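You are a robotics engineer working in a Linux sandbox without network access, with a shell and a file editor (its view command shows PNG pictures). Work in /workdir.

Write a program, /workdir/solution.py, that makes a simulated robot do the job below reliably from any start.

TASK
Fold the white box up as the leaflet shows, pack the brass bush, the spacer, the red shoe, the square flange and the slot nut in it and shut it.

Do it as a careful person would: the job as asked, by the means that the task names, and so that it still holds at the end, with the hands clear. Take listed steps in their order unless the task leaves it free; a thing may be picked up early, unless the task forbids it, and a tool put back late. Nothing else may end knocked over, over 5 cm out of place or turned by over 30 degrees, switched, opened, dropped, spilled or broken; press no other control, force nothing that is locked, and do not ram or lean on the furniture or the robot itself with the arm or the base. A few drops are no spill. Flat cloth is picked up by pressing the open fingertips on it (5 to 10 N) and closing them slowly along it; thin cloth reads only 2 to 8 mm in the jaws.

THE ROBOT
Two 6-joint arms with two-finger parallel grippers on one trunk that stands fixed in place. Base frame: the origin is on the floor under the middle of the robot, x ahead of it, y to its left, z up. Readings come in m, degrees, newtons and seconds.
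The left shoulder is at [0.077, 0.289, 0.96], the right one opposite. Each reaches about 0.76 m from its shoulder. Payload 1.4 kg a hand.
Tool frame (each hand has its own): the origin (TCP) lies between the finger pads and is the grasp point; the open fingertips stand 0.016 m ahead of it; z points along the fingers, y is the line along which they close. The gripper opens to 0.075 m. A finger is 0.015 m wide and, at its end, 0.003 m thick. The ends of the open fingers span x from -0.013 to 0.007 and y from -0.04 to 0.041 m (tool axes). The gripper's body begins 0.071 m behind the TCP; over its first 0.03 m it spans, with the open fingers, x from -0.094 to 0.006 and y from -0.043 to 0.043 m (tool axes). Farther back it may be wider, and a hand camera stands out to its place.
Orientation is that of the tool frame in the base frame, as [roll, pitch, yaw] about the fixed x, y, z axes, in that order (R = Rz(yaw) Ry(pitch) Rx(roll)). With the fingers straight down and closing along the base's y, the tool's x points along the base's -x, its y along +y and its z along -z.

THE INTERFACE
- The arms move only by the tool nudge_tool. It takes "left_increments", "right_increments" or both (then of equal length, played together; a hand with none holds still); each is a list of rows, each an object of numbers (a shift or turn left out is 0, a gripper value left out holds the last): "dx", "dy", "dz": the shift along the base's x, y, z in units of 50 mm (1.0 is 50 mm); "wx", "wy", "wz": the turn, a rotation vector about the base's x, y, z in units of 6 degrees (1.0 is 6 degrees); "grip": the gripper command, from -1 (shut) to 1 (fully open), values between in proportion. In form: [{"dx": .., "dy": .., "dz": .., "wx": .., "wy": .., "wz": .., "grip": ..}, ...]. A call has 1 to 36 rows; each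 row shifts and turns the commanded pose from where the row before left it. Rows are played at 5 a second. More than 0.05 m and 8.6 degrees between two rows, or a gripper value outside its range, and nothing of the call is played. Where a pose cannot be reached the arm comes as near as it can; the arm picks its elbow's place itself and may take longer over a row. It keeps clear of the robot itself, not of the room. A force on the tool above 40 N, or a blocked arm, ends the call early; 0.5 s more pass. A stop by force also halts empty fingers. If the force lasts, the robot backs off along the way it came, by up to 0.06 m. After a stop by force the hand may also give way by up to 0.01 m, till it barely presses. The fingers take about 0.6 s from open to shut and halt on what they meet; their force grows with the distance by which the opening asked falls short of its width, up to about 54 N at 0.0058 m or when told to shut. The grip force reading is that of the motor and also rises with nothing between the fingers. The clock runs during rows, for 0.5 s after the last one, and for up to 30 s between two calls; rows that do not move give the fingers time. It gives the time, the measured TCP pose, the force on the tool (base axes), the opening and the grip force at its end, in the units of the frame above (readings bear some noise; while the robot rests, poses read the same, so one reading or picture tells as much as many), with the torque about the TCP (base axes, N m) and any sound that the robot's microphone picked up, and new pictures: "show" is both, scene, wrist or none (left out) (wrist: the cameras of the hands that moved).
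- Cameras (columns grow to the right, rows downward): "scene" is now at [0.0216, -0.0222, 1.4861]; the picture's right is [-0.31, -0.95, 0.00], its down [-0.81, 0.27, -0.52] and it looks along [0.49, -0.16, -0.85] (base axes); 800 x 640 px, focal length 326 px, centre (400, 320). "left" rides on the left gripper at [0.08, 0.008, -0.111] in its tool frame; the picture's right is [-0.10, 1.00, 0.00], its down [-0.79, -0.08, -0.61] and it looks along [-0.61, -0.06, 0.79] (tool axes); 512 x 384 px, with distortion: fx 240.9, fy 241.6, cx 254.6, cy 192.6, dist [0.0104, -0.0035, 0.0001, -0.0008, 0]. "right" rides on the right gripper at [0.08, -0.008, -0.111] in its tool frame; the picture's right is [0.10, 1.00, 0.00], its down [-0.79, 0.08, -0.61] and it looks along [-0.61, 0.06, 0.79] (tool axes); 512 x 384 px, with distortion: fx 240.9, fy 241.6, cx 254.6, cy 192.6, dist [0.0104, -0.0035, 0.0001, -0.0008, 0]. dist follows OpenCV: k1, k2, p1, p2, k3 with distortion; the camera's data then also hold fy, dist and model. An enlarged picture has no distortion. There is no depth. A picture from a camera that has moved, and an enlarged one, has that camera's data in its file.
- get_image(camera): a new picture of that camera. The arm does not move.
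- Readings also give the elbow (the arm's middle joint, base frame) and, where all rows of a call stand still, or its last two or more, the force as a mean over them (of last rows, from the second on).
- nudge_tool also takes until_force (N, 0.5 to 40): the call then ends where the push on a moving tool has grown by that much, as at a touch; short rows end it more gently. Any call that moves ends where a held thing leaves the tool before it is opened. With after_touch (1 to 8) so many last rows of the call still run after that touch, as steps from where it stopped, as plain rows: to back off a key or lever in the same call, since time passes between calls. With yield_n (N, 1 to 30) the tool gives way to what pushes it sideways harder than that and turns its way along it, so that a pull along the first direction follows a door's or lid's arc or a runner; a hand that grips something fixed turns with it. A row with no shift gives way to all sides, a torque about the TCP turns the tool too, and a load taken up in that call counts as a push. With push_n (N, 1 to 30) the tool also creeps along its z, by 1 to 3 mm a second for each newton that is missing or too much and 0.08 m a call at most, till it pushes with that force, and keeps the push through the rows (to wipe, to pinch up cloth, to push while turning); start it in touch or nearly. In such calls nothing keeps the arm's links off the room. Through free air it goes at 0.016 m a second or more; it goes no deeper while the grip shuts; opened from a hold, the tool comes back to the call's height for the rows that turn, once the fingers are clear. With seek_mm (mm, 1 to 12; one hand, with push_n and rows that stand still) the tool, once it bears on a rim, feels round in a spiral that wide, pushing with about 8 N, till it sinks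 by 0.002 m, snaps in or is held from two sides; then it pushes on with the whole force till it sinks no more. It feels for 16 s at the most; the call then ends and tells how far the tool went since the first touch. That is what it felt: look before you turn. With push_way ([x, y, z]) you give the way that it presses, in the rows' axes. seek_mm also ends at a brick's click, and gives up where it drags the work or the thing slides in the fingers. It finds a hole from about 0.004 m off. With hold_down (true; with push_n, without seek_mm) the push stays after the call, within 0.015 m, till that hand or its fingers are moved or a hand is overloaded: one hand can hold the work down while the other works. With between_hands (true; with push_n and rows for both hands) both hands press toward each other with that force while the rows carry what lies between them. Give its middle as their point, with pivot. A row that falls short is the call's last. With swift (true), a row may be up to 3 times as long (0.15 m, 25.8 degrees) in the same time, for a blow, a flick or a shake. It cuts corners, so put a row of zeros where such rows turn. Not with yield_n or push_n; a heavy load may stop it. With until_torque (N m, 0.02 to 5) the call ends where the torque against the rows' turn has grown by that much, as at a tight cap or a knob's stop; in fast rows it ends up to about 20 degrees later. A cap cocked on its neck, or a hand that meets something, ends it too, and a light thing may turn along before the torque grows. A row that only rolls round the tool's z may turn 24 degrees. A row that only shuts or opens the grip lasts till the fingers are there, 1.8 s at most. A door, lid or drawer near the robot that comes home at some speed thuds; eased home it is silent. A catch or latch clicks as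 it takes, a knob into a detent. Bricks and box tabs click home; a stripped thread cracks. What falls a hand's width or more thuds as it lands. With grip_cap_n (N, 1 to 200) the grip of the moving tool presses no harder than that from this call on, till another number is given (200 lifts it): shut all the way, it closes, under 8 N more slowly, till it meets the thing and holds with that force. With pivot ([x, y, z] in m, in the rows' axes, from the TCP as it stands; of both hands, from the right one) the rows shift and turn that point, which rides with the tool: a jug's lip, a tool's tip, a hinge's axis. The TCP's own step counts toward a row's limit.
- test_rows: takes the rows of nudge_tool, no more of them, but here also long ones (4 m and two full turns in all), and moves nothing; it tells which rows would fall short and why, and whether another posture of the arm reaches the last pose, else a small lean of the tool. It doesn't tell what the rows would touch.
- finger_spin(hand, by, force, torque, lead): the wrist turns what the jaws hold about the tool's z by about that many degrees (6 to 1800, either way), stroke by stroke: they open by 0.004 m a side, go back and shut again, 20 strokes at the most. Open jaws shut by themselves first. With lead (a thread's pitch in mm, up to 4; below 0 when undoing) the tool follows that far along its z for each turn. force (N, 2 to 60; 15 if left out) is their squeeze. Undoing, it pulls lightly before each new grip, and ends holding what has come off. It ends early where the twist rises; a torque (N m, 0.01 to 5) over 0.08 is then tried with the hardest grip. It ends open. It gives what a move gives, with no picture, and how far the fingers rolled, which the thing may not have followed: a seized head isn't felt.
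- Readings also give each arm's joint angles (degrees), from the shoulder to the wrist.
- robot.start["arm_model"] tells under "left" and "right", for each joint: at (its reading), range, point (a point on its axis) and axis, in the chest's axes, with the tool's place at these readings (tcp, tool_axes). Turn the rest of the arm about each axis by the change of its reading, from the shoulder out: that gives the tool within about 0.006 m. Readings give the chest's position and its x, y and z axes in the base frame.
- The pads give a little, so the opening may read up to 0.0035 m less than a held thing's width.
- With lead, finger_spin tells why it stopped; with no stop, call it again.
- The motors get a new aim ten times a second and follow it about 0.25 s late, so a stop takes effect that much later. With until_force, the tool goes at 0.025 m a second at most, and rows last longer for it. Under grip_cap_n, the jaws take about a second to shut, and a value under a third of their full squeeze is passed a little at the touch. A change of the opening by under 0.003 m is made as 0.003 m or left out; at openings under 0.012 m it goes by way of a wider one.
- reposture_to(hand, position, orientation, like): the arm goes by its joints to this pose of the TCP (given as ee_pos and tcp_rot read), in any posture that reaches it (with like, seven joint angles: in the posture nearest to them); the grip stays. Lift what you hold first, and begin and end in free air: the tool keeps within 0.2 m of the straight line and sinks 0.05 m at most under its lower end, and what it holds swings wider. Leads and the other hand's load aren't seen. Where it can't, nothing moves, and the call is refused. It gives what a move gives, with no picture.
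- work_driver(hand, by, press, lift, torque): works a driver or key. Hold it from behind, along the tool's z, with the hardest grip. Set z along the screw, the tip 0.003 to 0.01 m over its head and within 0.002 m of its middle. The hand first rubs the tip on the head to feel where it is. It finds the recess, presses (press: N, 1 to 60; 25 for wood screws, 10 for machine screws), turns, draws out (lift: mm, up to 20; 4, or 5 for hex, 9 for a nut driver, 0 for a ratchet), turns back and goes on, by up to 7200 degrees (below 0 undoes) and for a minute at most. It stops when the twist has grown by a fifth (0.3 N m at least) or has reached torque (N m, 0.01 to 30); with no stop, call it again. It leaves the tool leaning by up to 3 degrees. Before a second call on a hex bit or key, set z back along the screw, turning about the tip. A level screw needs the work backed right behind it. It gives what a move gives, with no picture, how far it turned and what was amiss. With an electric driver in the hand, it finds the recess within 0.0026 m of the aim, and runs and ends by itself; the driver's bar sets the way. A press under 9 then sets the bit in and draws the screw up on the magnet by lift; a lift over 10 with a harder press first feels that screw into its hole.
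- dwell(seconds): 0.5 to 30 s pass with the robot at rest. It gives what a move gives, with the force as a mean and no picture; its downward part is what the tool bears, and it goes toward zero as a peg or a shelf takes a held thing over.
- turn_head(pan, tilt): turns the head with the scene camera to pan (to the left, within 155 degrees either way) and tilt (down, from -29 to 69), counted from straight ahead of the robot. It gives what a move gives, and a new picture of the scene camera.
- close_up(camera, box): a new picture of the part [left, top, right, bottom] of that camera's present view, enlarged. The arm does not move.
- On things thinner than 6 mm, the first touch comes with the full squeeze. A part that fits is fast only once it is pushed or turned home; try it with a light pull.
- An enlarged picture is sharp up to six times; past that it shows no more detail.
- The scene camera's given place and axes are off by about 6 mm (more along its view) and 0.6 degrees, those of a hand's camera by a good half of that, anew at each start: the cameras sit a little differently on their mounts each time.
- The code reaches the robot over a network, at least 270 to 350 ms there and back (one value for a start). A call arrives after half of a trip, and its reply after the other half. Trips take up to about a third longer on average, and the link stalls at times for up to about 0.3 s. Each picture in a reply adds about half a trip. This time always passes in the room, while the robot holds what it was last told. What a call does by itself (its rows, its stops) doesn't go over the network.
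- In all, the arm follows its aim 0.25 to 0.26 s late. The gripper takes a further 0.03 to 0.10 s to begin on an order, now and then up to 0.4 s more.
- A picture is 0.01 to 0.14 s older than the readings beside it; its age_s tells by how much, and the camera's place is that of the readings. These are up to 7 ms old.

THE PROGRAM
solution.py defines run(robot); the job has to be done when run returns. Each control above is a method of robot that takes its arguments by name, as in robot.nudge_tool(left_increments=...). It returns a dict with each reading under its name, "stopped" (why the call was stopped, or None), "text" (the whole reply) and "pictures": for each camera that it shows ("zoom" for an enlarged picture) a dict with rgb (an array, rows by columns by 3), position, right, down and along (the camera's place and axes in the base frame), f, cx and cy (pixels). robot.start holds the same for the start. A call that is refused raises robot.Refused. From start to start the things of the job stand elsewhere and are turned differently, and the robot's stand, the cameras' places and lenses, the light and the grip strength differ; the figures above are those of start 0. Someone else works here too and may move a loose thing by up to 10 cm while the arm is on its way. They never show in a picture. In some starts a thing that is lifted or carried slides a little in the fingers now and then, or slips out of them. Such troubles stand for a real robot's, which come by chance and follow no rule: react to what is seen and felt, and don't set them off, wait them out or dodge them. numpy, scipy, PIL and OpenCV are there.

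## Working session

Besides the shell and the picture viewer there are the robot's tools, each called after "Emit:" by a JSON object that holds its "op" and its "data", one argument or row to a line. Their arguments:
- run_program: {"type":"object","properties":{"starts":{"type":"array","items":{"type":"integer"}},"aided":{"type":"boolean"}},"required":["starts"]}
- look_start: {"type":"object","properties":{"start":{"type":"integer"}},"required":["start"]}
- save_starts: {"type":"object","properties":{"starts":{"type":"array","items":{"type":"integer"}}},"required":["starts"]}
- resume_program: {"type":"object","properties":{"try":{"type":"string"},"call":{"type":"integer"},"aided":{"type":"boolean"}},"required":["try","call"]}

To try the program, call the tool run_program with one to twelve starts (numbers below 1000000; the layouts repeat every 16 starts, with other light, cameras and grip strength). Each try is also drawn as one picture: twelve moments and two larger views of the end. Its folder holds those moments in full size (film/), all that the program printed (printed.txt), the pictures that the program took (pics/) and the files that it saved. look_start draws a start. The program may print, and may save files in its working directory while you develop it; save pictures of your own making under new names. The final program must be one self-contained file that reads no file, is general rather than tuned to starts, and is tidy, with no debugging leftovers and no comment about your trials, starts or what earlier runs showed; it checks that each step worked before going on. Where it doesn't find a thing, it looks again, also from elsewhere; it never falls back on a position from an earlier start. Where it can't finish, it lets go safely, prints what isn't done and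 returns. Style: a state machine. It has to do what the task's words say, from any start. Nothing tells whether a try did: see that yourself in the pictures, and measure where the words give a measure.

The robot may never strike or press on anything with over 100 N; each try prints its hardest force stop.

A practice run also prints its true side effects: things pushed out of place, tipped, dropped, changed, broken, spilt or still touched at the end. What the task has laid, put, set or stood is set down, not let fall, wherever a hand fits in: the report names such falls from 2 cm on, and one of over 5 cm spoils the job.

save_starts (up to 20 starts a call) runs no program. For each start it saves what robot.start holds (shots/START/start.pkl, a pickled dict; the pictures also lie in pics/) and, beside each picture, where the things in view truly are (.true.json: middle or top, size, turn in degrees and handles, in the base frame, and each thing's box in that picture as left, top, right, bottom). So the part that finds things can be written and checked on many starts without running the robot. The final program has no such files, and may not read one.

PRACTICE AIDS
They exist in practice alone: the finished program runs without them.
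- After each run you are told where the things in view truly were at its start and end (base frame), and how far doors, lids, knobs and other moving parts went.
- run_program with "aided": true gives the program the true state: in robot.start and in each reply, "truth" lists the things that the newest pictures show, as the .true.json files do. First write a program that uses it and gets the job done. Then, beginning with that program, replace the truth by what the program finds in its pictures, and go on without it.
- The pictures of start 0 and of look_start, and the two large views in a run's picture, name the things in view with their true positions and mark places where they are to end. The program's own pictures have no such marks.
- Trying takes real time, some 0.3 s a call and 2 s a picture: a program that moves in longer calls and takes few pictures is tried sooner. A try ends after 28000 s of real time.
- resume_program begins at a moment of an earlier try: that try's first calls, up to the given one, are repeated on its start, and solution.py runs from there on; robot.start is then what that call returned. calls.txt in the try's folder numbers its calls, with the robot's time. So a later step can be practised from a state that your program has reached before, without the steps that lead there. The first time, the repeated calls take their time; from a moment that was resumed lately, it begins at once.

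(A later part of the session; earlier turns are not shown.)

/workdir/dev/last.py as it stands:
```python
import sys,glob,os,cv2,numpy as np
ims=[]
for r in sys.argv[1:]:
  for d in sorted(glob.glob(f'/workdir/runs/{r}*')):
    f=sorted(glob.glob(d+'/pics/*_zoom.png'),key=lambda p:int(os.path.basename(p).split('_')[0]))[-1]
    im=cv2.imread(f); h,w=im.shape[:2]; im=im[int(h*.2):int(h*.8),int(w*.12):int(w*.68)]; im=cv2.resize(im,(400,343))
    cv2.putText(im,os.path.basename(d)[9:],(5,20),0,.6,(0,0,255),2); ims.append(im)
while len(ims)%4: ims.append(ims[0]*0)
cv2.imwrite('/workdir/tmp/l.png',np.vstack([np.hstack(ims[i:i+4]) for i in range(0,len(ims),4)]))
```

Emit:
{"op": "run_program", "data": {
  "starts": [2021,2101,2096,2097,2098,2099,2100,2102,2103,2104,2105,2106]
}}

```text
start 2021: the program ran to its end; ended at 1392 s after 551 calls; force stops 0; side effects: none; picture: runs/135_start2021/film.png
truly, at the start (base frame, m): white box middle [0.479, -0.129, 0.741], turned -172.0 degrees; brass bush middle [0.66, 0.283, 0.75], turned -89.0 degrees; white box inside top [0.479, -0.131, 0.743], turned -172.0 degrees; spacer middle [0.411, 0.156, 0.748], turned 34.0 degrees; red shoe middle [0.475, 0.128, 0.749], turned 84.0 degrees; square flange middle [0.404, 0.271, 0.748], turned -79.0 degrees; slot nut middle [0.573, 0.164, 0.75], turned -4.0 degrees; white box right side middle [0.369, -0.144, 0.741], turned to 0.0 degrees (shut 90.0, open 0.0); white box right front ear middle [0.354, -0.038, 0.741], turned to -0.0 degrees (shut 90.0, open 0.0); white box right back ear middle [0.384, -0.249, 0.741], turned to 0.0 degrees (shut 90.0, open 0.0); white box front wall middle [0.464, -0.024, 0.741], turned to -0.0 degrees (shut 90.0, open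 0.0); white box wall top middle [0.46, 0.004, 0.741], turned to -0.0 degrees (shut 90.0, open 0.0); spring collet middle [0.509, 0.404, 0.762], turned 0.0 degrees; black collet nut middle [0.389, 0.459, 0.752], turned 0.0 degrees; white box inner wall middle [0.457, 0.031, 0.741], turned to 0.0 degrees (shut 90.0, open 0.0); white box back wall middle [0.494, -0.234, 0.741], turned to -0.0 degrees (shut 90.0, open 0.0)
truly, at the end (base frame, m): white box middle [0.398, -0.097, 0.741], turned -180.0 degrees; brass bush middle [0.354, -0.129, 0.753], turned -99.0 degrees; white box inside top [0.398, -0.099, 0.743], turned -180.0 degrees; spacer middle [0.436, -0.123, 0.751], turned 44.0 degrees; red shoe middle [0.362, -0.066, 0.752], turned 179.0 degrees; square flange middle [0.433, -0.068, 0.751], turned -90.0 degrees; slot nut middle [0.393, -0.129, 0.753], turned -1.0 degrees; black collet nut middle [0.389, 0.544, 0.752], turned 0.0 degrees; black collet nut middle [0.389, 0.459, 0.752], turned 0.0 degrees; black collet nut middle [0.389, 0.629, 0.752], turned 0.0 degrees; spring collet middle [0.509, 0.514, 0.762], turned 0.0 degrees; spring collet middle [0.509, 0.459, 0.762], turned 0.0 degrees; spring collet middle [0.509, 0.404, 0.762], turned 0.0 degrees; collet stand middle [0.509, 0.459, 0.748], turned -90.0 degrees; white box right back ear middle [0.339, -0.176, 0.766], turned to 89.5 degrees (shut 90.0, open 0.0); countersink middle [0.609, 0.514, 0.788], turned 0.0 degrees
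truly, parts that move: white box right side turns from 90 (shut) to 0 (open) degrees: 0 at the start, 0 to 161.7 on the way, 90.3 at the end; white box right front ear turns from 90 (shut) to 0 (open) degrees: -0 at the start, -78.9 to 153.4 on the way, 89.6 at the end; white box right back ear turns from 90 (shut) to 0 (open) degrees: 0 at the start, -78.9 to 160.9 on the way, 89.5 at the end; white box front wall turns from 90 (shut) to 0 (open) degrees: -0 at the start, -0.1 to 90.6 on the way, 89.4 at the end; white box wall top turns from 90 (shut) to 0 (open) degrees: -0 at the start, -0 to 134.2 on the way, 88.5 at the end; white box inner wall turns from 90 (shut) to 0 (open) degrees: 0 at the start, -1.3 to 110.9 on the way, 90.7 at the end; white box back wall turns from 90 (shut) to 0 (open) degrees: -0 at the start, -0.4 to 90.5 on the way, 87.5 at the end; white box right lid wing turns from 90 (shut) to 0 (open) degrees: 0 at the start, 0 to 172 on the way, 97.5 at the end
pack: the square flange is no longer in its place

start 2101: the program ran to its end; ended at 1535 s after 606 calls; force stops 0; side effects: none; picture: runs/135_start2101/film.png
truly, at the start (base frame, m): white box middle [0.479, -0.129, 0.741], turned -172.0 degrees; brass bush middle [0.66, 0.283, 0.75], turned -89.0 degrees; white box inside top [0.479, -0.131, 0.743], turned -172.0 degrees; spacer middle [0.411, 0.156, 0.748], turned 34.0 degrees; red shoe middle [0.475, 0.128, 0.749], turned 84.0 degrees; square flange middle [0.404, 0.271, 0.748], turned -79.0 degrees; slot nut middle [0.573, 0.164, 0.75], turned -4.0 degrees; white box right front ear middle [0.354, -0.038, 0.741], turned to -0.0 degrees (shut 90.0, open 0.0); white box right side middle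 [0.369, -0.144, 0.741], turned to 0.0 degrees (shut 90.0, open 0.0); white box front wall middle [0.464, -0.024, 0.741], turned to -0.0 degrees (shut 90.0, open 0.0); white box wall top middle [0.46, 0.004, 0.741], turned to -0.0 degrees (shut 90.0, open 0.0); white box right back ear middle [0.384, -0.249, 0.741], turned to 0.0 degrees (shut 90.0, open 0.0); white box inner wall middle [0.457, 0.031, 0.741], turned to 0.0 degrees (shut 90.0, open 0.0); white box back wall middle [0.494, -0.234, 0.741], turned to -0.0 degrees (shut 90.0, open 0.0); white box left front ear middle [0.574, -0.007, 0.741], turned to -0.0 degrees (shut 90.0, open 0.0); white box left side middle [0.589, -0.114, 0.741], turned to 0.0 degrees (shut 90.0, open 0.0)
truly, at the end (base frame, m): white box middle [0.401, -0.109, 0.741], turned -176.0 degrees; brass bush middle [0.361, -0.144, 0.753], turned -96.0 degrees; white box inside top [0.401, -0.111, 0.743], turned -176.0 degrees; spacer middle [0.442, -0.134, 0.751], turned 98.0 degrees; red shoe middle [0.359, -0.08, 0.752], turned -177.0 degrees; square flange middle [0.435, -0.074, 0.751], turned -86.0 degrees; slot nut middle [0.396, -0.14, 0.755], turned 94.0 degrees; black collet nut middle [0.389, 0.459, 0.752], turned 0.0 degrees; black collet nut middle [0.389, 0.544, 0.752], turned 0.0 degrees; black collet nut middle [0.389, 0.629, 0.752], turned 0.0 degrees; spring collet middle [0.509, 0.514, 0.762], turned 0.0 degrees; spring collet middle [0.509, 0.459, 0.762], turned 0.0 degrees; spring collet middle [0.509, 0.404, 0.762], turned 0.0 degrees; collet stand middle [0.509, 0.459, 0.748], turned -90.0 degrees; white box right back ear middle [0.347, -0.191, 0.766], turned to 89.5 degrees (shut 90.0, open 0.0); countersink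 middle [0.609, 0.514, 0.788], turned 0.0 degrees
truly, parts that move: white box right front ear turns from 90 (shut) to 0 (open) degrees: -0 at the start, -76.2 to 154.4 on the way, 89.6 at the end; white box right side turns from 90 (shut) to 0 (open) degrees: 0 at the start, 0 to 160.5 on the way, 89.2 at the end; white box front wall turns from 90 (shut) to 0 (open) degrees: -0 at the start, -0.1 to 90.6 on the way, 89.5 at the end; white box wall top turns from 90 (shut) to 0 (open) degrees: -0 at the start, -0 to 137.8 on the way, 88.6 at the end; white box right back ear turns from 90 (shut) to 0 (open) degrees: 0 at the start, -76.2 to 158.3 on the way, 89.5 at the end; white box inner wall turns from 90 (shut) to 0 (open) degrees: 0 at the start, -1.5 to 110 on the way, 91.5 at the end; white box back wall turns from 90 (shut) to 0 (open) degrees: -0 at the start, -0.7 to 90.5 on the way, 87.5 at the end; white box left front ear turns from 90 (shut) to 0 (open) degrees: -0 at the start, -78.9 to 149.4 on the way, 89.6 at the end
crease_top: the inner wall has not come up

start 2096: the program ran to its end; ended at 1535 s after 601 calls; force stops 1, the hardest at 40 N; side effects: none; picture: runs/135_start2096/film.png
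truly, at the start (base frame, m): white box middle [0.467, -0.279, 0.741], turned 169.0 degrees; brass bush middle [0.462, -0.057, 0.75], turned -96.0 degrees; white box inside top [0.466, -0.281, 0.743], turned 169.0 degrees; spacer middle [0.469, 0.146, 0.748], turned -168.0 degrees; red shoe middle [0.529, -0.047, 0.749], turned -159.0 degrees; square flange middle [0.462, 0.038, 0.748], turned -134.0 degrees; slot nut middle [0.66, 0.035, 0.75], turned -171.0 degrees; white box right side middle [0.357, -0.258, 0.741], turned to -0.0 degrees (shut 90.0, open 0.0); black collet nut middle [0.439, 0.429, 0.752], turned 0.0 degrees; white box right front ear middle [0.378, -0.153, 0.741], turned to -0.0 degrees (shut 90.0, open 0.0); white box front wall middle [0.486, -0.175, 0.741], turned to -0.0 degrees (shut 90.0, open 0.0); white box right back ear middle [0.338, -0.362, 0.741], turned to 0.0 degrees (shut 90.0, open 0.0); black collet nut middle [0.439, 0.344, 0.752], turned 0.0 degrees; white box wall top middle [0.492, -0.147, 0.741], turned to -0.0 degrees (shut 90.0, open 0.0); white box back wall middle [0.447, -0.384, 0.741], turned to -0.0 degrees (shut 90.0, open 0.0); white box inner wall middle [0.497, -0.12, 0.741], turned to -0.0 degrees (shut 90.0, open 0.0)
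truly, at the end (base frame, m): white box middle [0.432, -0.124, 0.741], turned -177.0 degrees; brass bush middle [0.392, -0.159, 0.753], turned -89.0 degrees; white box inside top [0.432, -0.126, 0.743], turned -177.0 degrees; spacer middle [0.483, -0.152, 0.751], turned 148.0 degrees; red shoe middle [0.392, -0.099, 0.752], turned -88.0 degrees; square flange middle [0.472, -0.092, 0.751], turned 93.0 degrees; slot nut middle [0.436, -0.157, 0.753], turned -178.0 degrees; black collet nut middle [0.439, 0.429, 0.752], turned 0.0 degrees; yellow marker ring middle [0.439, 0.649, 0.747], turned 0.0 degrees; black collet nut middle [0.439, 0.344, 0.752], turned 0.0 degrees; red marker ring middle [0.439, 0.739, 0.747], turned 0.0 degrees; black collet nut middle [0.439, 0.259, 0.752], turned 0.0 degrees; white box right back ear middle [0.377, -0.205, 0.766], turned to 89.4 degrees (shut 90.0, open 0.0); white box back wall middle [0.436, -0.207, 0.766], turned to 87.5 degrees (shut 90.0, open 0.0); spring collet middle [0.559, 0.314, 0.762], turned 0.0 degrees
truly, parts that move: white box right side turns from 90 (shut) to 0 (open) degrees: -0 at the start, -0 to 161.1 on the way, 89.6 at the end; white box right front ear turns from 90 (shut) to 0 (open) degrees: -0 at the start, -78.6 to 152.9 on the way, 89.6 at the end; white box front wall turns from 90 (shut) to 0 (open) degrees: -0 at the start, -0.1 to 90.5 on the way, 89.5 at the end; white box right back ear turns from 90 (shut) to 0 (open) degrees: 0 at the start, -78.6 to 161.1 on the way, 89.4 at the end; white box wall top turns from 90 (shut) to 0 (open) degrees: -0 at the start, -0.1 to 143.8 on the way, 92.5 at the end; white box back wall turns from 90 (shut) to 0 (open) degrees: -0 at the start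, -0.6 to 90.5 on the way, 87.5 at the end; white box inner wall turns from 90 (shut) to 0 (open) degrees: -0 at the start, -0 to 108.4 on the way, 88.1 at the end; white box left side turns from 90 (shut) to 0 (open) degrees: 0 at the start, 0 to 151.5 on the way, 89.3 at the end
fold_lid_flaps: a move was stopped (stopped in row 11 (right hand): the force on the tool passed its limit at 40 N (the readings are from after the stop); the commanded pose is now the measured one)

start 2097: the program ran to its end; ended at 1582 s after 615 calls; force stops 0; side effects: none; picture: runs/135_start2097/film.png
truly, at the start (base frame, m): white box middle [0.419, -0.306, 0.741], turned 168.0 degrees; brass bush middle [0.586, -0.112, 0.75], turned -172.0 degrees; white box inside top [0.419, -0.308, 0.743], turned 168.0 degrees; spacer middle [0.608, 0.077, 0.748], turned -112.0 degrees; red shoe middle [0.462, 0.112, 0.749], turned -104.0 degrees; square flange middle [0.448, -0.062, 0.748], turned -89.0 degrees; slot nut middle [0.492, 0.02, 0.75], turned 65.0 degrees; white box right front ear middle [0.333, -0.178, 0.741], turned to -0.0 degrees (shut 90.0, open 0.0); white box right side middle [0.31, -0.283, 0.741], turned to 0.0 degrees (shut 90.0, open 0.0); white box front wall middle [0.441, -0.202, 0.741], turned to -0.0 degrees (shut 90.0, open 0.0); black collet nut middle [0.339, 0.429, 0.752], turned 0.0 degrees; white box wall top middle [0.447, -0.175, 0.741], turned to -0.0 degrees (shut 90.0, open 0.0); black collet nut middle [0.339, 0.344, 0.752], turned 0.0 degrees; white box inner wall middle [0.453, -0.148, 0.741], turned to 0.0 degrees (shut 90.0, open 0.0); white box right back ear middle [0.288, -0.386, 0.741], turned to 0.0 degrees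 (shut 90.0, open 0.0); white box back wall middle [0.397, -0.41, 0.741], turned to -0.0 degrees (shut 90.0, open 0.0)
truly, at the end (base frame, m): white box middle [0.394, -0.111, 0.741], turned -175.0 degrees; brass bush middle [0.353, -0.145, 0.753], turned -156.0 degrees; white box inside top [0.394, -0.112, 0.743], turned -175.0 degrees; spacer middle [0.442, -0.137, 0.751], turned -86.0 degrees; red shoe middle [0.353, -0.082, 0.752], turned 4.0 degrees; square flange middle [0.435, -0.074, 0.751], turned -85.0 degrees; slot nut middle [0.397, -0.144, 0.753], turned 4.0 degrees; black collet nut middle [0.339, 0.429, 0.752], turned 0.0 degrees; yellow marker ring middle [0.339, 0.649, 0.747], turned 0.0 degrees; black collet nut middle [0.339, 0.344, 0.752], turned 0.0 degrees; red marker ring middle [0.339, 0.739, 0.747], turned 0.0 degrees; black collet nut middle [0.339, 0.259, 0.752], turned 0.0 degrees; spring collet middle [0.459, 0.314, 0.762], turned 0.0 degrees; white box right back ear middle [0.342, -0.194, 0.766], turned to 89.4 degrees (shut 90.0, open 0.0); spring collet middle [0.459, 0.259, 0.762], turned 0.0 degrees; bare collet chuck middle [0.459, 0.769, 0.789], turned -86.0 degrees
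truly, parts that move: white box right front ear turns from 90 (shut) to 0 (open) degrees: -0 at the start, -78.9 to 156.3 on the way, 89.6 at the end; white box right side turns from 90 (shut) to 0 (open) degrees: 0 at the start, 0 to 161.3 on the way, 89.9 at the end; white box front wall turns from 90 (shut) to 0 (open) degrees: -0 at the start, -0.2 to 90.5 on the way, 89.4 at the end; white box wall top turns from 90 (shut) to 0 (open) degrees: -0 at the start, -0 to 136.5 on the way, 90.5 at the end; white box inner wall turns from 90 (shut) to 0 (open) degrees: 0 at the start, -0.2 to 110.7 on the way, 89 at the end; white box right back ear turns from 90 (shut) to 0 (open) degrees: 0 at the start, -78.8 to 163.7 on the way, 89.4 at the end; white box back wall turns from 90 (shut) to 0 (open) degrees: -0 at the start, -0.5 to 90.5 on the way, 87.4 at the end; white box left front ear turns from 90 (shut) to 0 (open) degrees: -0 at the start, -42.5 to 149.6 on the way, 89.6 at the end

start 2098: the program ran to its end; ended at 1645 s after 640 calls; force stops 0; side effects: none; picture: runs/135_start2098/film.png
truly, at the start (base frame, m): white box middle [0.48, -0.227, 0.741], turned 163.0 degrees; brass bush middle [0.42, 0.001, 0.75], turned -83.0 degrees; white box inside top [0.48, -0.229, 0.743], turned 163.0 degrees; spacer middle [0.606, 0.035, 0.748], turned -110.0 degrees; red shoe middle [0.412, 0.094, 0.749], turned -44.0 degrees; square flange middle [0.504, 0.055, 0.748], turned -112.0 degrees; slot nut middle [0.493, 0.175, 0.75], turned 100.0 degrees; white box right side middle [0.374, -0.194, 0.741], turned to -0.0 degrees (shut 90.0, open 0.0); white box right front ear middle [0.406, -0.091, 0.741], turned to -0.0 degrees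 (shut 90.0, open 0.0); white box right back ear middle [0.343, -0.295, 0.741], turned to 0.0 degrees (shut 90.0, open 0.0); black collet nut middle [0.439, 0.479, 0.752], turned 0.0 degrees; black collet nut middle [0.439, 0.394, 0.752], turned 0.0 degrees; white box front wall middle [0.512, -0.126, 0.741], turned to -0.0 degrees (shut 90.0, open 0.0); white box back wall middle [0.449, -0.329, 0.741], turned to -0.0 degrees (shut 90.0, open 0.0); white box wall top middle [0.52, -0.099, 0.741], turned to -0.0 degrees (shut 90.0, open 0.0); white box inner wall middle [0.529, -0.073, 0.741], turned to -0.0 degrees (shut 90.0, open 0.0)
truly, at the end (base frame, m): white box middle [0.444, -0.083, 0.741], turned 179.0 degrees; brass bush middle [0.403, -0.116, 0.753], turned -41.0 degrees; white box inside top [0.444, -0.085, 0.743], turned 179.0 degrees; spacer middle [0.488, -0.116, 0.751], turned -100.0 degrees; red shoe middle [0.407, -0.053, 0.752], turned -2.0 degrees; square flange middle [0.487, -0.055, 0.751], turned -92.0 degrees; slot nut middle [0.441, -0.115, 0.753], turned 179.0 degrees; black collet nut middle [0.439, 0.479, 0.752], turned 0.0 degrees; black collet nut middle [0.439, 0.394, 0.752], turned 0.0 degrees; yellow marker ring middle [0.439, 0.699, 0.747], turned 0.0 degrees; black collet nut middle [0.439, 0.309, 0.752], turned 0.0 degrees; spring collet middle [0.559, 0.364, 0.762], turned 0.0 degrees; red marker ring middle [0.439, 0.789, 0.747], turned 0.0 degrees; white box right back ear middle [0.383, -0.161, 0.766], turned to 89.4 degrees (shut 90.0, open 0.0); spring collet middle [0.559, 0.309, 0.762], turned 0.0 degrees
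truly, parts that move: white box right side turns from 90 (shut) to 0 (open) degrees: -0 at the start, -0 to 161.2 on the way, 90.1 at the end; white box right front ear turns from 90 (shut) to 0 (open) degrees: -0 at the start, -78.7 to 153.9 on the way, 89.6 at the end; white box right back ear turns from 90 (shut) to 0 (open) degrees: 0 at the start, -78.7 to 160.7 on the way, 89.4 at the end; white box front wall turns from 90 (shut) to 0 (open) degrees: -0 at the start, -0.1 to 90.5 on the way, 89.5 at the end; white box back wall turns from 90 (shut) to 0 (open) degrees: -0 at the start, -0.5 to 90.5 on the way, 87.4 at the end; white box wall top turns from 90 (shut) to 0 (open) degrees: -0 at the start, -0 to 143.2 on the way, 92 at the end; white box inner wall turns from 90 (shut) to 0 (open) degrees: -0 at the start, -0 to 113.1 on the way, 88.6 at the end; white box right lid wing turns from 90 (shut) to 0 (open) degrees: 0 at the start, 0 to 172 on the way, 97.1 at the end
make_room: what the jaws held has slipped out

start 2099: the program ran to its end; ended at 1570 s after 637 calls; force stops 0; side effects: slot nut was let fall 5 cm into its place; picture: runs/135_start2099/film.png
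truly, at the start (base frame, m): white box middle [0.422, -0.192, 0.741], turned 167.0 degrees; brass bush middle [0.39, 0.074, 0.75], turned 48.0 degrees; white box inside top [0.421, -0.194, 0.743], turned 167.0 degrees; spacer middle [0.535, 0.168, 0.748], turned 74.0 degrees; red shoe middle [0.613, 0.077, 0.749], turned -42.0 degrees; square flange middle [0.483, 0.081, 0.748], turned -87.0 degrees; slot nut middle [0.67, 0.15, 0.75], turned 127.0 degrees; black collet nut middle [0.389, 0.494, 0.752], turned 0.0 degrees; white box right side middle [0.314, -0.167, 0.741], turned to -0.0 degrees (shut 90.0, open 0.0); black collet nut middle [0.389, 0.579, 0.752], turned 0.0 degrees; white box right front ear middle [0.338, -0.062, 0.741], turned to -0.0 degrees (shut 90.0, open 0.0); black collet nut middle [0.389, 0.409, 0.752], turned 0.0 degrees; white box right back ear middle [0.29, -0.27, 0.741], turned to 0.0 degrees (shut 90.0, open 0.0); white box front wall middle [0.446, -0.089, 0.741], turned to -0.0 degrees (shut 90.0, open 0.0); white box wall top middle [0.452, -0.062, 0.741], turned to -0.0 degrees (shut 90.0, open 0.0); spring collet middle [0.509, 0.464, 0.762], turned 0.0 degrees
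truly, at the end (base frame, m): white box middle [0.4, -0.093, 0.741], turned 178.0 degrees; brass bush middle [0.354, -0.121, 0.753], turned 43.0 degrees; white box inside top [0.399, -0.094, 0.743], turned 178.0 degrees; spacer middle [0.44, -0.125, 0.751], turned 76.0 degrees; red shoe middle [0.365, -0.06, 0.752], turned -3.0 degrees; square flange middle [0.441, -0.063, 0.751], turned 178.0 degrees; slot nut middle [0.396, -0.123, 0.753], turned 177.0 degrees; black collet nut middle [0.389, 0.494, 0.752], turned 0.0 degrees; black collet nut middle [0.389, 0.579, 0.752], turned 0.0 degrees; black collet nut middle [0.389, 0.409, 0.752], turned 0.0 degrees; spring collet middle [0.509, 0.464, 0.762], turned 0.0 degrees; spring collet middle [0.509, 0.409, 0.762], turned 0.0 degrees; collet stand middle [0.509, 0.409, 0.748], turned -90.0 degrees; spring collet middle [0.509, 0.354, 0.762], turned 0.0 degrees; countersink middle [0.609, 0.464, 0.788], turned 0.0 degrees; yellow marker ring middle [0.389, 0.799, 0.747], turned 0.0 degrees
truly, parts that move: white box right side turns from 90 (shut) to 0 (open) degrees: -0 at the start, -0 to 161 on the way, 89.3 at the end; white box right front ear turns from 90 (shut) to 0 (open) degrees: -0 at the start, -78.2 to 152.9 on the way, 89.6 at the end; white box right back ear turns from 90 (shut) to 0 (open) degrees: 0 at the start, -78.1 to 160.8 on the way, 89.4 at the end; white box front wall turns from 90 (shut) to 0 (open) degrees: -0 at the start, -0.2 to 91.2 on the way, 89.5 at the end; white box wall top turns from 90 (shut) to 0 (open) degrees: -0 at the start, -0 to 137.6 on the way, 91.9 at the end; white box inner wall turns from 90 (shut) to 0 (open) degrees: -0 at the start, -0.2 to 110.3 on the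 way, 88.6 at the end; white box back wall turns from 90 (shut) to 0 (open) degrees: -0 at the start, -0.8 to 90.5 on the way, 87.4 at the end; white box lid flap turns from 90 (shut) to 0 (open) degrees: 0 at the start, 0 to 117.2 on the way, 84.8 at the end
pack: what the jaws held has slipped out
pack: no bare table is in view
pack: no bare table is in view
pack: no bare table is in view
pack: no bare table is in view
pack: no bare table is in view

start 2100: the program ran to its end; ended at 1590 s after 633 calls; force stops 0; side effects: none; picture: runs/135_start2100/film.png
truly, at the start (base frame, m): white box middle [0.4, -0.234, 0.741], turned 169.0 degrees; brass bush middle [0.293, 0.005, 0.75], turned -76.0 degrees; white box inside top [0.4, -0.236, 0.743], turned 169.0 degrees; spacer middle [0.512, 0.018, 0.748], turned 39.0 degrees; red shoe middle [0.334, 0.157, 0.749], turned -148.0 degrees; square flange middle [0.425, 0.105, 0.748], turned -87.0 degrees; slot nut middle [0.512, 0.094, 0.75], turned -40.0 degrees; white box right side middle [0.291, -0.212, 0.741], turned to 0.0 degrees (shut 90.0, open 0.0); white box right front ear middle [0.312, -0.107, 0.741], turned to -0.0 degrees (shut 90.0, open 0.0); white box front wall middle [0.421, -0.13, 0.741], turned to -0.0 degrees (shut 90.0, open 0.0); white box right back ear middle [0.271, -0.316, 0.741], turned to 0.0 degrees (shut 90.0, open 0.0); white box wall top middle [0.426, -0.103, 0.741], turned to -0.0 degrees (shut 90.0, open 0.0); white box inner wall middle [0.432, -0.076, 0.741], turned to 0.0 degrees (shut 90.0, open 0.0); white box back wall middle [0.379, -0.338, 0.741], turned to -0.0 degrees (shut 90.0, open 0.0); spring collet middle [0.459, 0.304, 0.762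], turned 0.0 degrees; black collet nut middle [0.339, 0.359, 0.752], turned 0.0 degrees
truly, at the end (base frame, m): white box middle [0.427, -0.112, 0.741], turned -178.0 degrees; brass bush middle [0.385, -0.145, 0.753], turned -11.0 degrees; white box inside top [0.427, -0.113, 0.743], turned -178.0 degrees; spacer middle [0.475, -0.141, 0.751], turned 80.0 degrees; red shoe middle [0.389, -0.081, 0.752], turned -178.0 degrees; square flange middle [0.467, -0.081, 0.751], turned -88.0 degrees; slot nut middle [0.429, -0.144, 0.753], turned 2.0 degrees; black collet nut middle [0.339, 0.529, 0.752], turned 0.0 degrees; black collet nut middle [0.339, 0.444, 0.752], turned 0.0 degrees; black collet nut middle [0.339, 0.359, 0.752], turned 0.0 degrees; spring collet middle [0.459, 0.414, 0.762], turned 0.0 degrees; spring collet middle [0.459, 0.359, 0.762], turned 0.0 degrees; collet stand middle [0.459, 0.359, 0.748], turned -90.0 degrees; yellow marker ring middle [0.339, 0.749, 0.747], turned 0.0 degrees; spring collet middle [0.459, 0.304, 0.762], turned 0.0 degrees; countersink middle [0.559, 0.414, 0.788], turned 0.0 degrees
truly, parts that move: white box right side turns from 90 (shut) to 0 (open) degrees: 0 at the start, 0 to 161.4 on the way, 89.7 at the end; white box right front ear turns from 90 (shut) to 0 (open) degrees: -0 at the start, -78.8 to 150.9 on the way, 89.6 at the end; white box front wall turns from 90 (shut) to 0 (open) degrees: -0 at the start, -0.2 to 90.5 on the way, 89.5 at the end; white box right back ear turns from 90 (shut) to 0 (open) degrees: 0 at the start, -78.9 to 160.7 on the way, 89.4 at the end; white box wall top turns from 90 (shut) to 0 (open) degrees: -0 at the start, -0 to 134 on the way, 94.7 at the end; white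 box inner wall turns from 90 (shut) to 0 (open) degrees: 0 at the start, -0.1 to 107.6 on the way, 84.5 at the end; white box back wall turns from 90 (shut) to 0 (open) degrees: -0 at the start, -0.4 to 90.5 on the way, 87.4 at the end; white box right lid wing turns from 90 (shut) to 0 (open) degrees: 0 at the start, 0 to 172 on the way, 97.2 at the end

start 2102: the program ran to its end; ended at 1479 s after 582 calls; force stops 0; side effects: none; picture: runs/135_start2102/film.png
truly, at the start (base frame, m): white box middle [0.412, -0.195, 0.742], turned 163.0 degrees; brass bush middle [0.505, 0.029, 0.75], turned -16.0 degrees; spacer middle [0.567, 0.123, 0.748], turned 50.0 degrees; red shoe middle [0.521, -0.039, 0.752], turned 9.0 degrees; square flange middle [0.466, 0.123, 0.748], turned -84.0 degrees; slot nut middle [0.365, -0.013, 0.752], turned -46.0 degrees; black collet nut middle [0.339, 0.479, 0.752], turned 0.0 degrees; black collet nut middle [0.339, 0.394, 0.752], turned 0.0 degrees; white box right side middle [0.305, -0.163, 0.742], turned to 0.0 degrees (shut 90.0, open 0.0); white box right front ear middle [0.336, -0.06, 0.742], turned to -0.0 degrees (shut 90.0, open 0.0); black collet nut middle [0.339, 0.309, 0.752], turned 0.0 degrees; white box right back ear middle [0.275, -0.264, 0.741], turned to 0.0 degrees (shut 90.0, open 0.0); spring collet middle [0.459, 0.364, 0.762], turned 0.0 degrees; white box front wall middle [0.442, -0.093, 0.741], turned to -0.0 degrees (shut 90.0, open 0.0); white box wall top middle [0.45, -0.066, 0.741], turned to -0.0 degrees (shut 90.0, open 0.0); spring collet middle [0.459, 0.309, 0.762], turned 0.0 degrees
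truly, at the end (base frame, m): white box middle [0.393, -0.103, 0.741], turned -178.0 degrees; brass bush middle [0.35, -0.135, 0.753], turned -15.0 degrees; white box inside top [0.393, -0.104, 0.743], turned -178.0 degrees; spacer middle [0.437, -0.132, 0.751], turned 58.0 degrees; red shoe middle [0.353, -0.072, 0.752], turned 2.0 degrees; square flange middle [0.432, -0.072, 0.751], turned -89.0 degrees; slot nut middle [0.395, -0.137, 0.753], turned 1.0 degrees; black collet nut middle [0.339, 0.479, 0.752], turned 0.0 degrees; black collet nut middle [0.339, 0.394, 0.752], turned 0.0 degrees; black collet nut middle [0.339, 0.309, 0.752], turned 0.0 degrees; spring collet middle [0.459, 0.364, 0.762], turned 0.0 degrees; spring collet middle [0.459, 0.309, 0.762], turned 0.0 degrees; collet stand middle [0.459, 0.309, 0.748], turned -90.0 degrees; countersink middle [0.559, 0.364, 0.788], turned 0.0 degrees; spring collet middle [0.459, 0.254, 0.762], turned 0.0 degrees; edge finder middle [0.559, 0.309, 0.801], turned 0.0 degrees
truly, parts that move: white box right side turns from 90 (shut) to 0 (open) degrees: 0 at the start, 0 to 161.5 on the way, 90.1 at the end; white box right front ear turns from 90 (shut) to 0 (open) degrees: -0 at the start, -78.9 to 154.8 on the way, 89.6 at the end; white box right back ear turns from 90 (shut) to 0 (open) degrees: 0 at the start, -78.9 to 159.8 on the way, 89.4 at the end; white box front wall turns from 90 (shut) to 0 (open) degrees: -0 at the start, -0.2 to 90.6 on the way, 89.5 at the end; white box wall top turns from 90 (shut) to 0 (open) degrees: -0 at the start, -0 to 130.1 on the way, 91.6 at the end; white box inner wall turns from 90 (shut) to 0 (open) degrees: 0 at the start, 0 to 108.8 on the way, 88.6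 at the end; white box lid flap turns from 90 (shut) to 0 (open) degrees: 0 at the start, 0 to 113.5 on the way, 85.1 at the end; white box right lid wing turns from 90 (shut) to 0 (open) degrees: 0 at the start, 0 to 172 on the way, 97 at the end

start 2103: the program ran to its end; ended at 2082 s after 879 calls; force stops 1, the hardest at 40 N; side effects: none; picture: runs/135_start2103/film.png
truly, at the start (base frame, m): white box middle [0.342, -0.155, 0.741], turned -166.0 degrees; brass bush middle [0.438, 0.231, 0.75], turned -85.0 degrees; white box inside top [0.343, -0.157, 0.743], turned -166.0 degrees; spacer middle [0.276, 0.083, 0.748], turned -139.0 degrees; red shoe middle [0.55, 0.161, 0.749], turned -103.0 degrees; square flange middle [0.328, 0.235, 0.748], turned -97.0 degrees; slot nut middle [0.357, 0.159, 0.75], turned -176.0 degrees; white box right front ear middle [0.209, -0.077, 0.741], turned to -0.0 degrees (shut 90.0, open 0.0); white box front wall middle [0.317, -0.052, 0.741], turned to -0.0 degrees (shut 90.0, open 0.0); white box wall top middle [0.311, -0.025, 0.741], turned to -0.0 degrees (shut 90.0, open 0.0); white box inner wall middle [0.304, 0.002, 0.741], turned to 0.0 degrees (shut 90.0, open 0.0); white box right side middle [0.234, -0.181, 0.741], turned to 0.0 degrees (shut 90.0, open 0.0); white box left front ear middle [0.425, -0.025, 0.741], turned to -0.0 degrees (shut 90.0, open 0.0); spring collet middle [0.409, 0.404, 0.762], turned 0.0 degrees; white box left side middle [0.45, -0.129, 0.741], turned to 0.0 degrees (shut 90.0, open 0.0); twist drill middle [0.509, 0.404, 0.802], turned 0.0 degrees
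truly, at the end (base frame, m): white box middle [0.399, -0.084, 0.741], turned 179.0 degrees; brass bush middle [0.354, -0.115, 0.753], turned -88.0 degrees; white box inside top [0.399, -0.085, 0.743], turned 179.0 degrees; spacer middle [0.44, -0.114, 0.751], turned -20.0 degrees; red shoe middle [0.362, -0.052, 0.752], turned -1.0 degrees; square flange middle [0.44, -0.054, 0.751], turned -92.0 degrees; slot nut middle [0.4, -0.117, 0.753], turned 179.0 degrees; black collet nut middle [0.289, 0.459, 0.752], turned 0.0 degrees; black collet nut middle [0.289, 0.544, 0.752], turned 0.0 degrees; spring collet middle [0.409, 0.514, 0.762], turned 0.0 degrees; spring collet middle [0.409, 0.459, 0.762], turned 0.0 degrees; black collet nut middle [0.289, 0.629, 0.752], turned 0.0 degrees; spring collet middle [0.409, 0.404, 0.762], turned 0.0 degrees; collet stand middle [0.409, 0.459, 0.748], turned -90.0 degrees; countersink middle [0.509, 0.514, 0.788], turned 0.0 degrees; edge finder middle [0.509, 0.459, 0.801], turned 0.0 degrees
truly, parts that move: white box right front ear turns from 90 (shut) to 0 (open) degrees: -0 at the start, -77.2 to 153.9 on the way, 89.6 at the end; white box front wall turns from 90 (shut) to 0 (open) degrees: -0 at the start, -0.1 to 90.6 on the way, 89.4 at the end; white box wall top turns from 90 (shut) to 0 (open) degrees: -0 at the start, -0 to 128 on the way, 90.4 at the end; white box inner wall turns from 90 (shut) to 0 (open) degrees: 0 at the start, -0.1 to 110.4 on the way, 89.3 at the end; white box right side turns from 90 (shut) to 0 (open) degrees: 0 at the start, 0 to 160.7 on the way, 89.7 at the end; white box left front ear turns from 90 (shut) to 0 (open) degrees: -0 at the start, -77.4 to 150.3 on the way, 89.6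 at the end; white box left side turns from 90 (shut) to 0 (open) degrees: 0 at the start, 0 to 160.8 on the way, 89.5 at the end; white box right lid wing turns from 90 (shut) to 0 (open) degrees: 0 at the start, 0 to 172 on the way, 96.3 at the end
place_blank: a move was stopped (stopped in row 8 (right hand): the force on the tool passed its limit at 40 N (the readings are from after the stop); the commanded pose is now the measured one)
fold_sides: the near does not stay bent
fold_sides: the box has left its place
fold_sides: the box has left its place
fold_lid_flaps: the box has left its place
fold_lid_flaps: the near wing does not stay bent

start 2104: the program ran to its end; ended at 1577 s after 594 calls; force stops 0; side effects: none; picture: runs/135_start2104/film.png
truly, at the start (base frame, m): white box middle [0.506, -0.106, 0.741], turned -178.0 degrees; brass bush middle [0.606, 0.321, 0.75], turned -106.0 degrees; white box inside top [0.506, -0.108, 0.743], turned -178.0 degrees; spacer middle [0.714, 0.116, 0.748], turned 42.0 degrees; red shoe middle [0.415, 0.295, 0.749], turned 159.0 degrees; square flange middle [0.524, 0.138, 0.748], turned -120.0 degrees; slot nut middle [0.506, 0.213, 0.75], turned -136.0 degrees; white box right side middle [0.395, -0.11, 0.741], turned to 0.0 degrees (shut 90.0, open 0.0); white box right front ear middle [0.392, -0.002, 0.741], turned to -0.0 degrees (shut 90.0, open 0.0); white box right back ear middle [0.399, -0.215, 0.741], turned to 0.0 degrees (shut 90.0, open 0.0); white box front wall middle [0.503, 0.0, 0.741], turned to -0.0 degrees (shut 90.0, open 0.0); white box wall top middle [0.502, 0.028, 0.741], turned to -0.0 degrees (shut 90.0, open 0.0); black collet nut middle [0.389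, 0.459, 0.752], turned 0.0 degrees; white box inner wall middle [0.501, 0.056, 0.741], turned to 0.0 degrees (shut 90.0, open 0.0); white box back wall middle [0.51, -0.212, 0.741], turned to -0.0 degrees (shut 90.0, open 0.0); white box right lid wing middle [0.412, -0.32, 0.741], turned to 0.0 degrees (shut 90.0, open 0.0)
truly, at the end (base frame, m): white box middle [0.406, -0.086, 0.741], turned 178.0 degrees; brass bush middle [0.362, -0.117, 0.753], turned -161.0 degrees; white box inside top [0.406, -0.088, 0.743], turned 178.0 degrees; spacer middle [0.45, -0.117, 0.751], turned -176.0 degrees; red shoe middle [0.369, -0.055, 0.752], turned 178.0 degrees; square flange middle [0.448, -0.057, 0.751], turned 179.0 degrees; slot nut middle [0.403, -0.12, 0.753], turned 179.0 degrees; black collet nut middle [0.389, 0.544, 0.752], turned 0.0 degrees; black collet nut middle [0.389, 0.459, 0.752], turned 0.0 degrees; black collet nut middle [0.389, 0.629, 0.752], turned 0.0 degrees; spring collet middle [0.509, 0.514, 0.762], turned 0.0 degrees; spring collet middle [0.509, 0.459, 0.762], turned 0.0 degrees; spring collet middle [0.509, 0.404, 0.762], turned 0.0 degrees; collet stand middle [0.509, 0.459, 0.748], turned -90.0 degrees; countersink middle [0.609, 0.514, 0.788], turned 0.0 degrees; edge finder middle [0.609, 0.459, 0.801], turned 0.0 degrees
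truly, parts that move: white box right side turns from 90 (shut) to 0 (open) degrees: 0 at the start, 0 to 161.1 on the way, 89.3 at the end; white box right front ear turns from 90 (shut) to 0 (open) degrees: -0 at the start, -78.3 to 153.2 on the way, 89.6 at the end; white box right back ear turns from 90 (shut) to 0 (open) degrees: 0 at the start, -78.2 to 160.1 on the way, 89.4 at the end; white box front wall turns from 90 (shut) to 0 (open) degrees: -0 at the start, -0.2 to 90.7 on the way, 89.5 at the end; white box wall top turns from 90 (shut) to 0 (open) degrees: -0 at the start, -0 to 133.8 on the way, 89.9 at the end; white box inner wall turns from 90 (shut) to 0 (open) degrees: 0 at the start, 0 to 110.6 on the way, 90.6 at the end; white box back wall turns from 90 (shut) to 0 (open) degrees: -0 at the start, -0.5 to 90.5 on the way, 87.4 at the end; white box right lid wing turns from 90 (shut) to 0 (open) degrees: 0 at the start, 0 to 172 on the way, 96 at the end
pack: the spacer is no longer in its place

start 2105: the program ran to its end; ended at 1497 s after 586 calls; force stops 0; side effects: none; picture: runs/135_start2105/film.png
truly, at the start (base frame, m): white box middle [0.522, -0.107, 0.741], turned 155.0 degrees; brass bush middle [0.666, 0.275, 0.75], turned 76.0 degrees; white box inside top [0.521, -0.109, 0.743], turned 155.0 degrees; spacer middle [0.654, 0.152, 0.748], turned 122.0 degrees; red shoe middle [0.502, 0.118, 0.749], turned 6.0 degrees; square flange middle [0.41, 0.153, 0.748], turned -100.0 degrees; slot nut middle [0.411, 0.051, 0.75], turned 98.0 degrees; white box right back ear middle [0.377, -0.157, 0.741], turned to 0.0 degrees (shut 90.0, open 0.0); white box right side middle [0.421, -0.061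, 0.741], turned to 0.0 degrees (shut 90.0, open 0.0); white box right lid wing middle [0.343, -0.257, 0.741], turned to 0.0 degrees (shut 90.0, open 0.0); white box back wall middle [0.478, -0.204, 0.741], turned to -0.0 degrees (shut 90.0, open 0.0); white box right front ear middle [0.466, 0.037, 0.741], turned to -0.0 degrees (shut 90.0, open 0.0); white box lid middle [0.436, -0.296, 0.741], turned to 0.0 degrees (shut 90.0, open 0.0); black collet nut middle [0.439, 0.409, 0.752], turned 0.0 degrees; white box front wall middle [0.566, -0.01, 0.741], turned to -0.0 degrees (shut 90.0, open 0.0); spring collet middle [0.559, 0.354, 0.762], turned 0.0 degrees
truly, at the end (base frame, m): white box middle [0.437, -0.11, 0.741], turned 178.0 degrees; brass bush middle [0.399, -0.138, 0.753], turned 29.0 degrees; white box inside top [0.437, -0.112, 0.743], turned 178.0 degrees; spacer middle [0.48, -0.141, 0.751], turned 134.0 degrees; red shoe middle [0.402, -0.078, 0.752], turned -2.0 degrees; square flange middle [0.477, -0.083, 0.751], turned -2.0 degrees; slot nut middle [0.436, -0.141, 0.753], turned 88.0 degrees; black collet nut middle [0.439, 0.494, 0.752], turned 0.0 degrees; black collet nut middle [0.439, 0.579, 0.752], turned 0.0 degrees; black collet nut middle [0.439, 0.409, 0.752], turned 0.0 degrees; spring collet middle [0.559, 0.464, 0.762], turned 0.0 degrees; spring collet middle [0.559, 0.409, 0.762], turned 0.0 degrees; collet stand middle [0.559, 0.409, 0.748], turned -90.0 degrees; spring collet middle [0.559, 0.354, 0.762], turned 0.0 degrees; white box right back ear middle [0.375, -0.187, 0.766], turned to 89.4 degrees (shut 90.0, open 0.0); white box back wall middle [0.434, -0.193, 0.766], turned to 87.6 degrees (shut 90.0, open 0.0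)
truly, parts that move: white box right back ear turns from 90 (shut) to 0 (open) degrees: 0 at the start, -78.8 to 161.3 on the way, 89.4 at the end; white box right side turns from 90 (shut) to 0 (open) degrees: 0 at the start, 0 to 161.5 on the way, 90 at the end; white box right lid wing turns from 90 (shut) to 0 (open) degrees: 0 at the start, 0 to 172 on the way, 97.9 at the end; white box back wall turns from 90 (shut) to 0 (open) degrees: -0 at the start, -0.8 to 90.5 on the way, 87.6 at the end; white box right front ear turns from 90 (shut) to 0 (open) degrees: -0 at the start, -78.9 to 154.4 on the way, 89.6 at the end; white box lid turns from 90 (shut) to 0 (open) degrees: 0 at the start, -0.3 to 94.1 on the way, 94.1 at the end; white box front wall turns from 90 (shut) to 0 (open) degrees: -0 at the start, -0.2 to 90.5 on the way, 89.5 at the end; white box lid flap turns from 90 (shut) to 0 (open) degrees: 0 at the start, 0 to 131.1 on the way, 84.1 at the end

start 2106: the program ran to its end; ended at 1619 s after 637 calls; force stops 0; side effects: none; picture: runs/135_start2106/film.png
truly, at the start (base frame, m): white box middle [0.499, -0.251, 0.741], turned -149.0 degrees; brass bush middle [0.387, 0.101, 0.75], turned 76.0 degrees; white box inside top [0.5, -0.253, 0.743], turned -149.0 degrees; spacer middle [0.647, 0.194, 0.748], turned 85.0 degrees; red shoe middle [0.64, 0.026, 0.749], turned -14.0 degrees; square flange middle [0.403, 0.031, 0.748], turned -95.0 degrees; slot nut middle [0.57, 0.181, 0.75], turned -174.0 degrees; white box right front ear middle [0.349, -0.216, 0.741], turned to -0.0 degrees (shut 90.0, open 0.0); black collet nut middle [0.439, 0.529, 0.752], turned 0.0 degrees; white box wall top middle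 [0.43, -0.136, 0.741], turned to -0.0 degrees (shut 90.0, open 0.0); white box inner wall middle [0.416, -0.112, 0.741], turned to 0.0 degrees (shut 90.0, open 0.0); white box front wall middle [0.445, -0.16, 0.741], turned to -0.0 degrees (shut 90.0, open 0.0); black collet nut middle [0.439, 0.444, 0.752], turned 0.0 degrees; white box right side middle [0.404, -0.308, 0.741], turned to 0.0 degrees (shut 90.0, open 0.0); black collet nut middle [0.439, 0.359, 0.752], turned 0.0 degrees; white box left front ear middle [0.539, -0.102, 0.741], turned to -0.0 degrees (shut 90.0, open 0.0)
truly, at the end (base frame, m): white box middle [0.452, -0.079, 0.741], turned 180.0 degrees; brass bush middle [0.407, -0.111, 0.753], turned 135.0 degrees; white box inside top [0.452, -0.081, 0.743], turned 180.0 degrees; spacer middle [0.496, -0.112, 0.751], turned 83.0 degrees; red shoe middle [0.415, -0.048, 0.752], turned -1.0 degrees; square flange middle [0.491, -0.048, 0.751], turned 180.0 degrees; slot nut middle [0.446, -0.111, 0.753], turned 179.0 degrees; black collet nut middle [0.439, 0.529, 0.752], turned 0.0 degrees; black collet nut middle [0.439, 0.444, 0.752], turned 0.0 degrees; black collet nut middle [0.439, 0.359, 0.752], turned 0.0 degrees; spring collet middle [0.559, 0.414, 0.762], turned 0.0 degrees; yellow marker ring middle [0.439, 0.749, 0.747], turned 0.0 degrees; spring collet middle [0.559, 0.359, 0.762], turned 0.0 degrees; collet stand middle [0.559, 0.359, 0.748], turned -90.0 degrees; white box right back ear middle [0.392, -0.158, 0.766], turned to 89.4 degrees (shut 90.0, open 0.0); spring collet middle [0.559, 0.304, 0.762], turned 0.0 degrees
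truly, parts that move: white box right front ear turns from 90 (shut) to 0 (open) degrees: -0 at the start, -78.1 to 153 on the way, 89.6 at the end; white box wall top turns from 90 (shut) to 0 (open) degrees: -0 at the start, -0 to 141.5 on the way, 92 at the end; white box inner wall turns from 90 (shut) to 0 (open) degrees: 0 at the start, -0.1 to 109.1 on the way, 88.3 at the end; white box front wall turns from 90 (shut) to 0 (open) degrees: -0 at the start, -0.1 to 90.6 on the way, 89.5 at the end; white box right side turns from 90 (shut) to 0 (open) degrees: 0 at the start, 0 to 161 on the way, 89.4 at the end; white box left front ear turns from 90 (shut) to 0 (open) degrees: -0 at the start, -54.1 to 153.6 on the way, 89.6 at the end; white box left side turns from 90 (shut) to 0 (open) degrees: 0 at the start, 0 to 154.9 on the way, 89.3 at the end; white box right back ear turns from 90 (shut) to 0 (open) degrees: 0 at the start, -78 to 163.3 on the way, 89.4 at the end
make_room: what the jaws held has slipped out
fold_sides: the right arm cannot reach far enough
```

```bash
cd /workdir; python3 dev/last.py 135; grep -n "left the tool\|thud" runs/135_start2099/calls.txt | cut -c1-200 | tail; tail -150 runs/135_start2099/calls.txt | cut -c1-110 | awk '{printf "%s | ", $0; if (NR%2==0) print ""}' | head -70; ls runs/135_start2099/pics | grep png | tail -50 | tr '\n' ' '
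```

```text
488 1187.9 s get_image | 489 1190.0 s nudge_tool | 
490 1192.1 s nudge_tool | 491 1193.6 s nudge_tool | 
492 1196.2 s nudge_tool | 493 1198.6 s nudge_tool | 
494 1200.4 s nudge_tool | 495 1201.9 s nudge_tool | 
496 1208.5 s nudge_tool | 497 1208.8 s close_up | 
498 1211.1 s close_up | 499 1212.2 s close_up | 
500 1219.6 s nudge_tool | 501 1219.9 s get_image | 
502 1222.1 s nudge_tool | 503 1222.4 s get_image | 
504 1224.4 s nudge_tool | 505 1226.7 s nudge_tool | 
506 1228.2 s nudge_tool | 507 1231.5 s nudge_tool | 
508 1234.0 s nudge_tool | 509 1236.4 s nudge_tool | 
510 1237.9 s nudge_tool | 511 1244.1 s nudge_tool | 
512 1244.5 s close_up | 513 1247.5 s close_up | 
514 1248.8 s close_up | 515 1259.1 s nudge_tool | 
516 1259.5 s get_image | 517 1261.7 s nudge_tool | 
518 1262.1 s get_image | 519 1264.2 s nudge_tool | 
520 1266.2 s nudge_tool | 521 1267.7 s nudge_tool | 
522 1270.4 s nudge_tool | 523 1272.9 s nudge_tool | 
524 1275.0 s nudge_tool | 525 1276.4 s nudge_tool | 
526 1282.8 s nudge_tool | 527 1283.1 s close_up | 
528 1286.2 s close_up | 529 1287.4 s close_up | 
530 1295.5 s nudge_tool | 531 1295.8 s get_image | 
532 1298.2 s nudge_tool | 533 1298.6 s get_image | 
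534 1300.8 s nudge_tool | 535 1302.8 s nudge_tool | 
536 1304.3 s nudge_tool | 537 1308.2 s nudge_tool | 
538 1310.7 s nudge_tool | 539 1312.5 s nudge_tool | 
540 1314.0 s nudge_tool | 541 1319.8 s nudge_tool | 
542 1320.1 s close_up | 543 1323.2 s close_up | 
544 1324.6 s close_up | 545 1333.4 s nudge_tool | 
546 1333.8 s get_image | 547 1336.1 s nudge_tool | 
548 1336.5 s get_image | 549 1338.6 s nudge_tool | 
550 1340.6 s nudge_tool | 551 1342.1 s nudge_tool | 
552 1345.5 s nudge_tool | 553 1346.7 s nudge_tool | 
554 1348.1 s nudge_tool | 555 1349.4 s nudge_tool | 
556 1356.0 s nudge_tool | 557 1357.0 s reposture_to | 
558 1357.3 s close_up | 559 1360.2 s close_up | 
560 1368.0 s nudge_tool | 561 1369.1 s reposture_to | 
562 1369.4 s get_image | 563 1371.2 s nudge_tool | 
564 1372.4 s nudge_tool | 565 1377.2 s nudge_tool | 
566 1377.5 s close_up | 567 1380.3 s close_up | 
568 1387.8 s nudge_tool | 569 1388.2 s get_image | 
570 1390.0 s nudge_tool | 571 1391.3 s nudge_tool | 
572 1396.3 s nudge_tool | 573 1396.6 s close_up | 
574 1398.9 s close_up | 575 1405.8 s nudge_tool | 
576 1406.2 s get_image | 577 1407.8 s nudge_tool | 
578 1409.0 s nudge_tool | 579 1414.0 s nudge_tool | 
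580 1414.3 s close_up | 581 1417.1 s close_up | 
582 1424.5 s nudge_tool | 583 1424.9 s get_image | 
584 1426.6 s nudge_tool | 585 1427.8 s nudge_tool | 
586 1432.2 s nudge_tool | 587 1432.6 s close_up | 
588 1434.8 s close_up | 589 1442.8 s nudge_tool | 
590 1443.2 s get_image | 591 1445.0 s nudge_tool | 
592 1446.2 s nudge_tool | 593 1451.1 s nudge_tool | 
594 1451.4 s close_up | 595 1454.2 s close_up | 
596 1463.4 s nudge_tool | 597 1463.8 s get_image | 
598 1466.1 s nudge_tool | 599 1466.4 s get_image | 
600 1468.5 s nudge_tool | 601 1470.6 s nudge_tool | 
602 1472.0 s nudge_tool | 603 1473.3 s nudge_tool | 
604 1475.8 s nudge_tool | 605 1477.6 s nudge_tool | 
606 1479.2 s nudge_tool | 607 1485.4 s nudge_tool | 
608 1485.7 s close_up | 609 1488.7 s close_up | 
610 1495.9 s nudge_tool | 611 1496.2 s get_image | 
612 1499.1 s nudge_tool | 613 1500.8 s nudge_tool | 
614 1503.8 s nudge_tool | 615 1509.3 s nudge_tool | 
616 1512.0 s nudge_tool | 617 1514.0 s nudge_tool | 
618 1517.3 s nudge_tool | 619 1520.9 s nudge_tool | 
620 1521.3 s close_up | 621 1525.4 s nudge_tool | 
622 1525.7 s close_up | 623 1529.7 s nudge_tool | 
624 1533.0 s nudge_tool | 625 1535.1 s nudge_tool | 
626 1536.3 s nudge_tool | 627 1538.0 s nudge_tool | 
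538_zoom.png 539_zoom.png 542_left.png 544_left.png 553_zoom.png 554_zoom.png 555_zoom.png 557_left.png 559_left.png 568_zoom.png 569_zoom.png 571_zoom.png 573_left.png 575_left.png 584_zoom.png 585_zoom.png 586_zoom.png 588_left.png 590_left.png 600_zoom.png 601_zoom.png 602_zoom.png 604_left.png 606_left.png 616_zoom.png 617_zoom.png 620_right.png 624_zoom.png 625_zoom.png 628_right.png 632_zoom.png 633_zoom.png 635_right.png 639_zoom.png 640_zoom.png 642_right.png 646_zoom.png 647_zoom.png 649_right.png 653_zoom.png 654_zoom.png 657_left.png 659_left.png 668_zoom.png 669_zoom.png 671_left.png 680_zoom.png 682_zoom.png 693_zoom.png 698_zoom.png 
```

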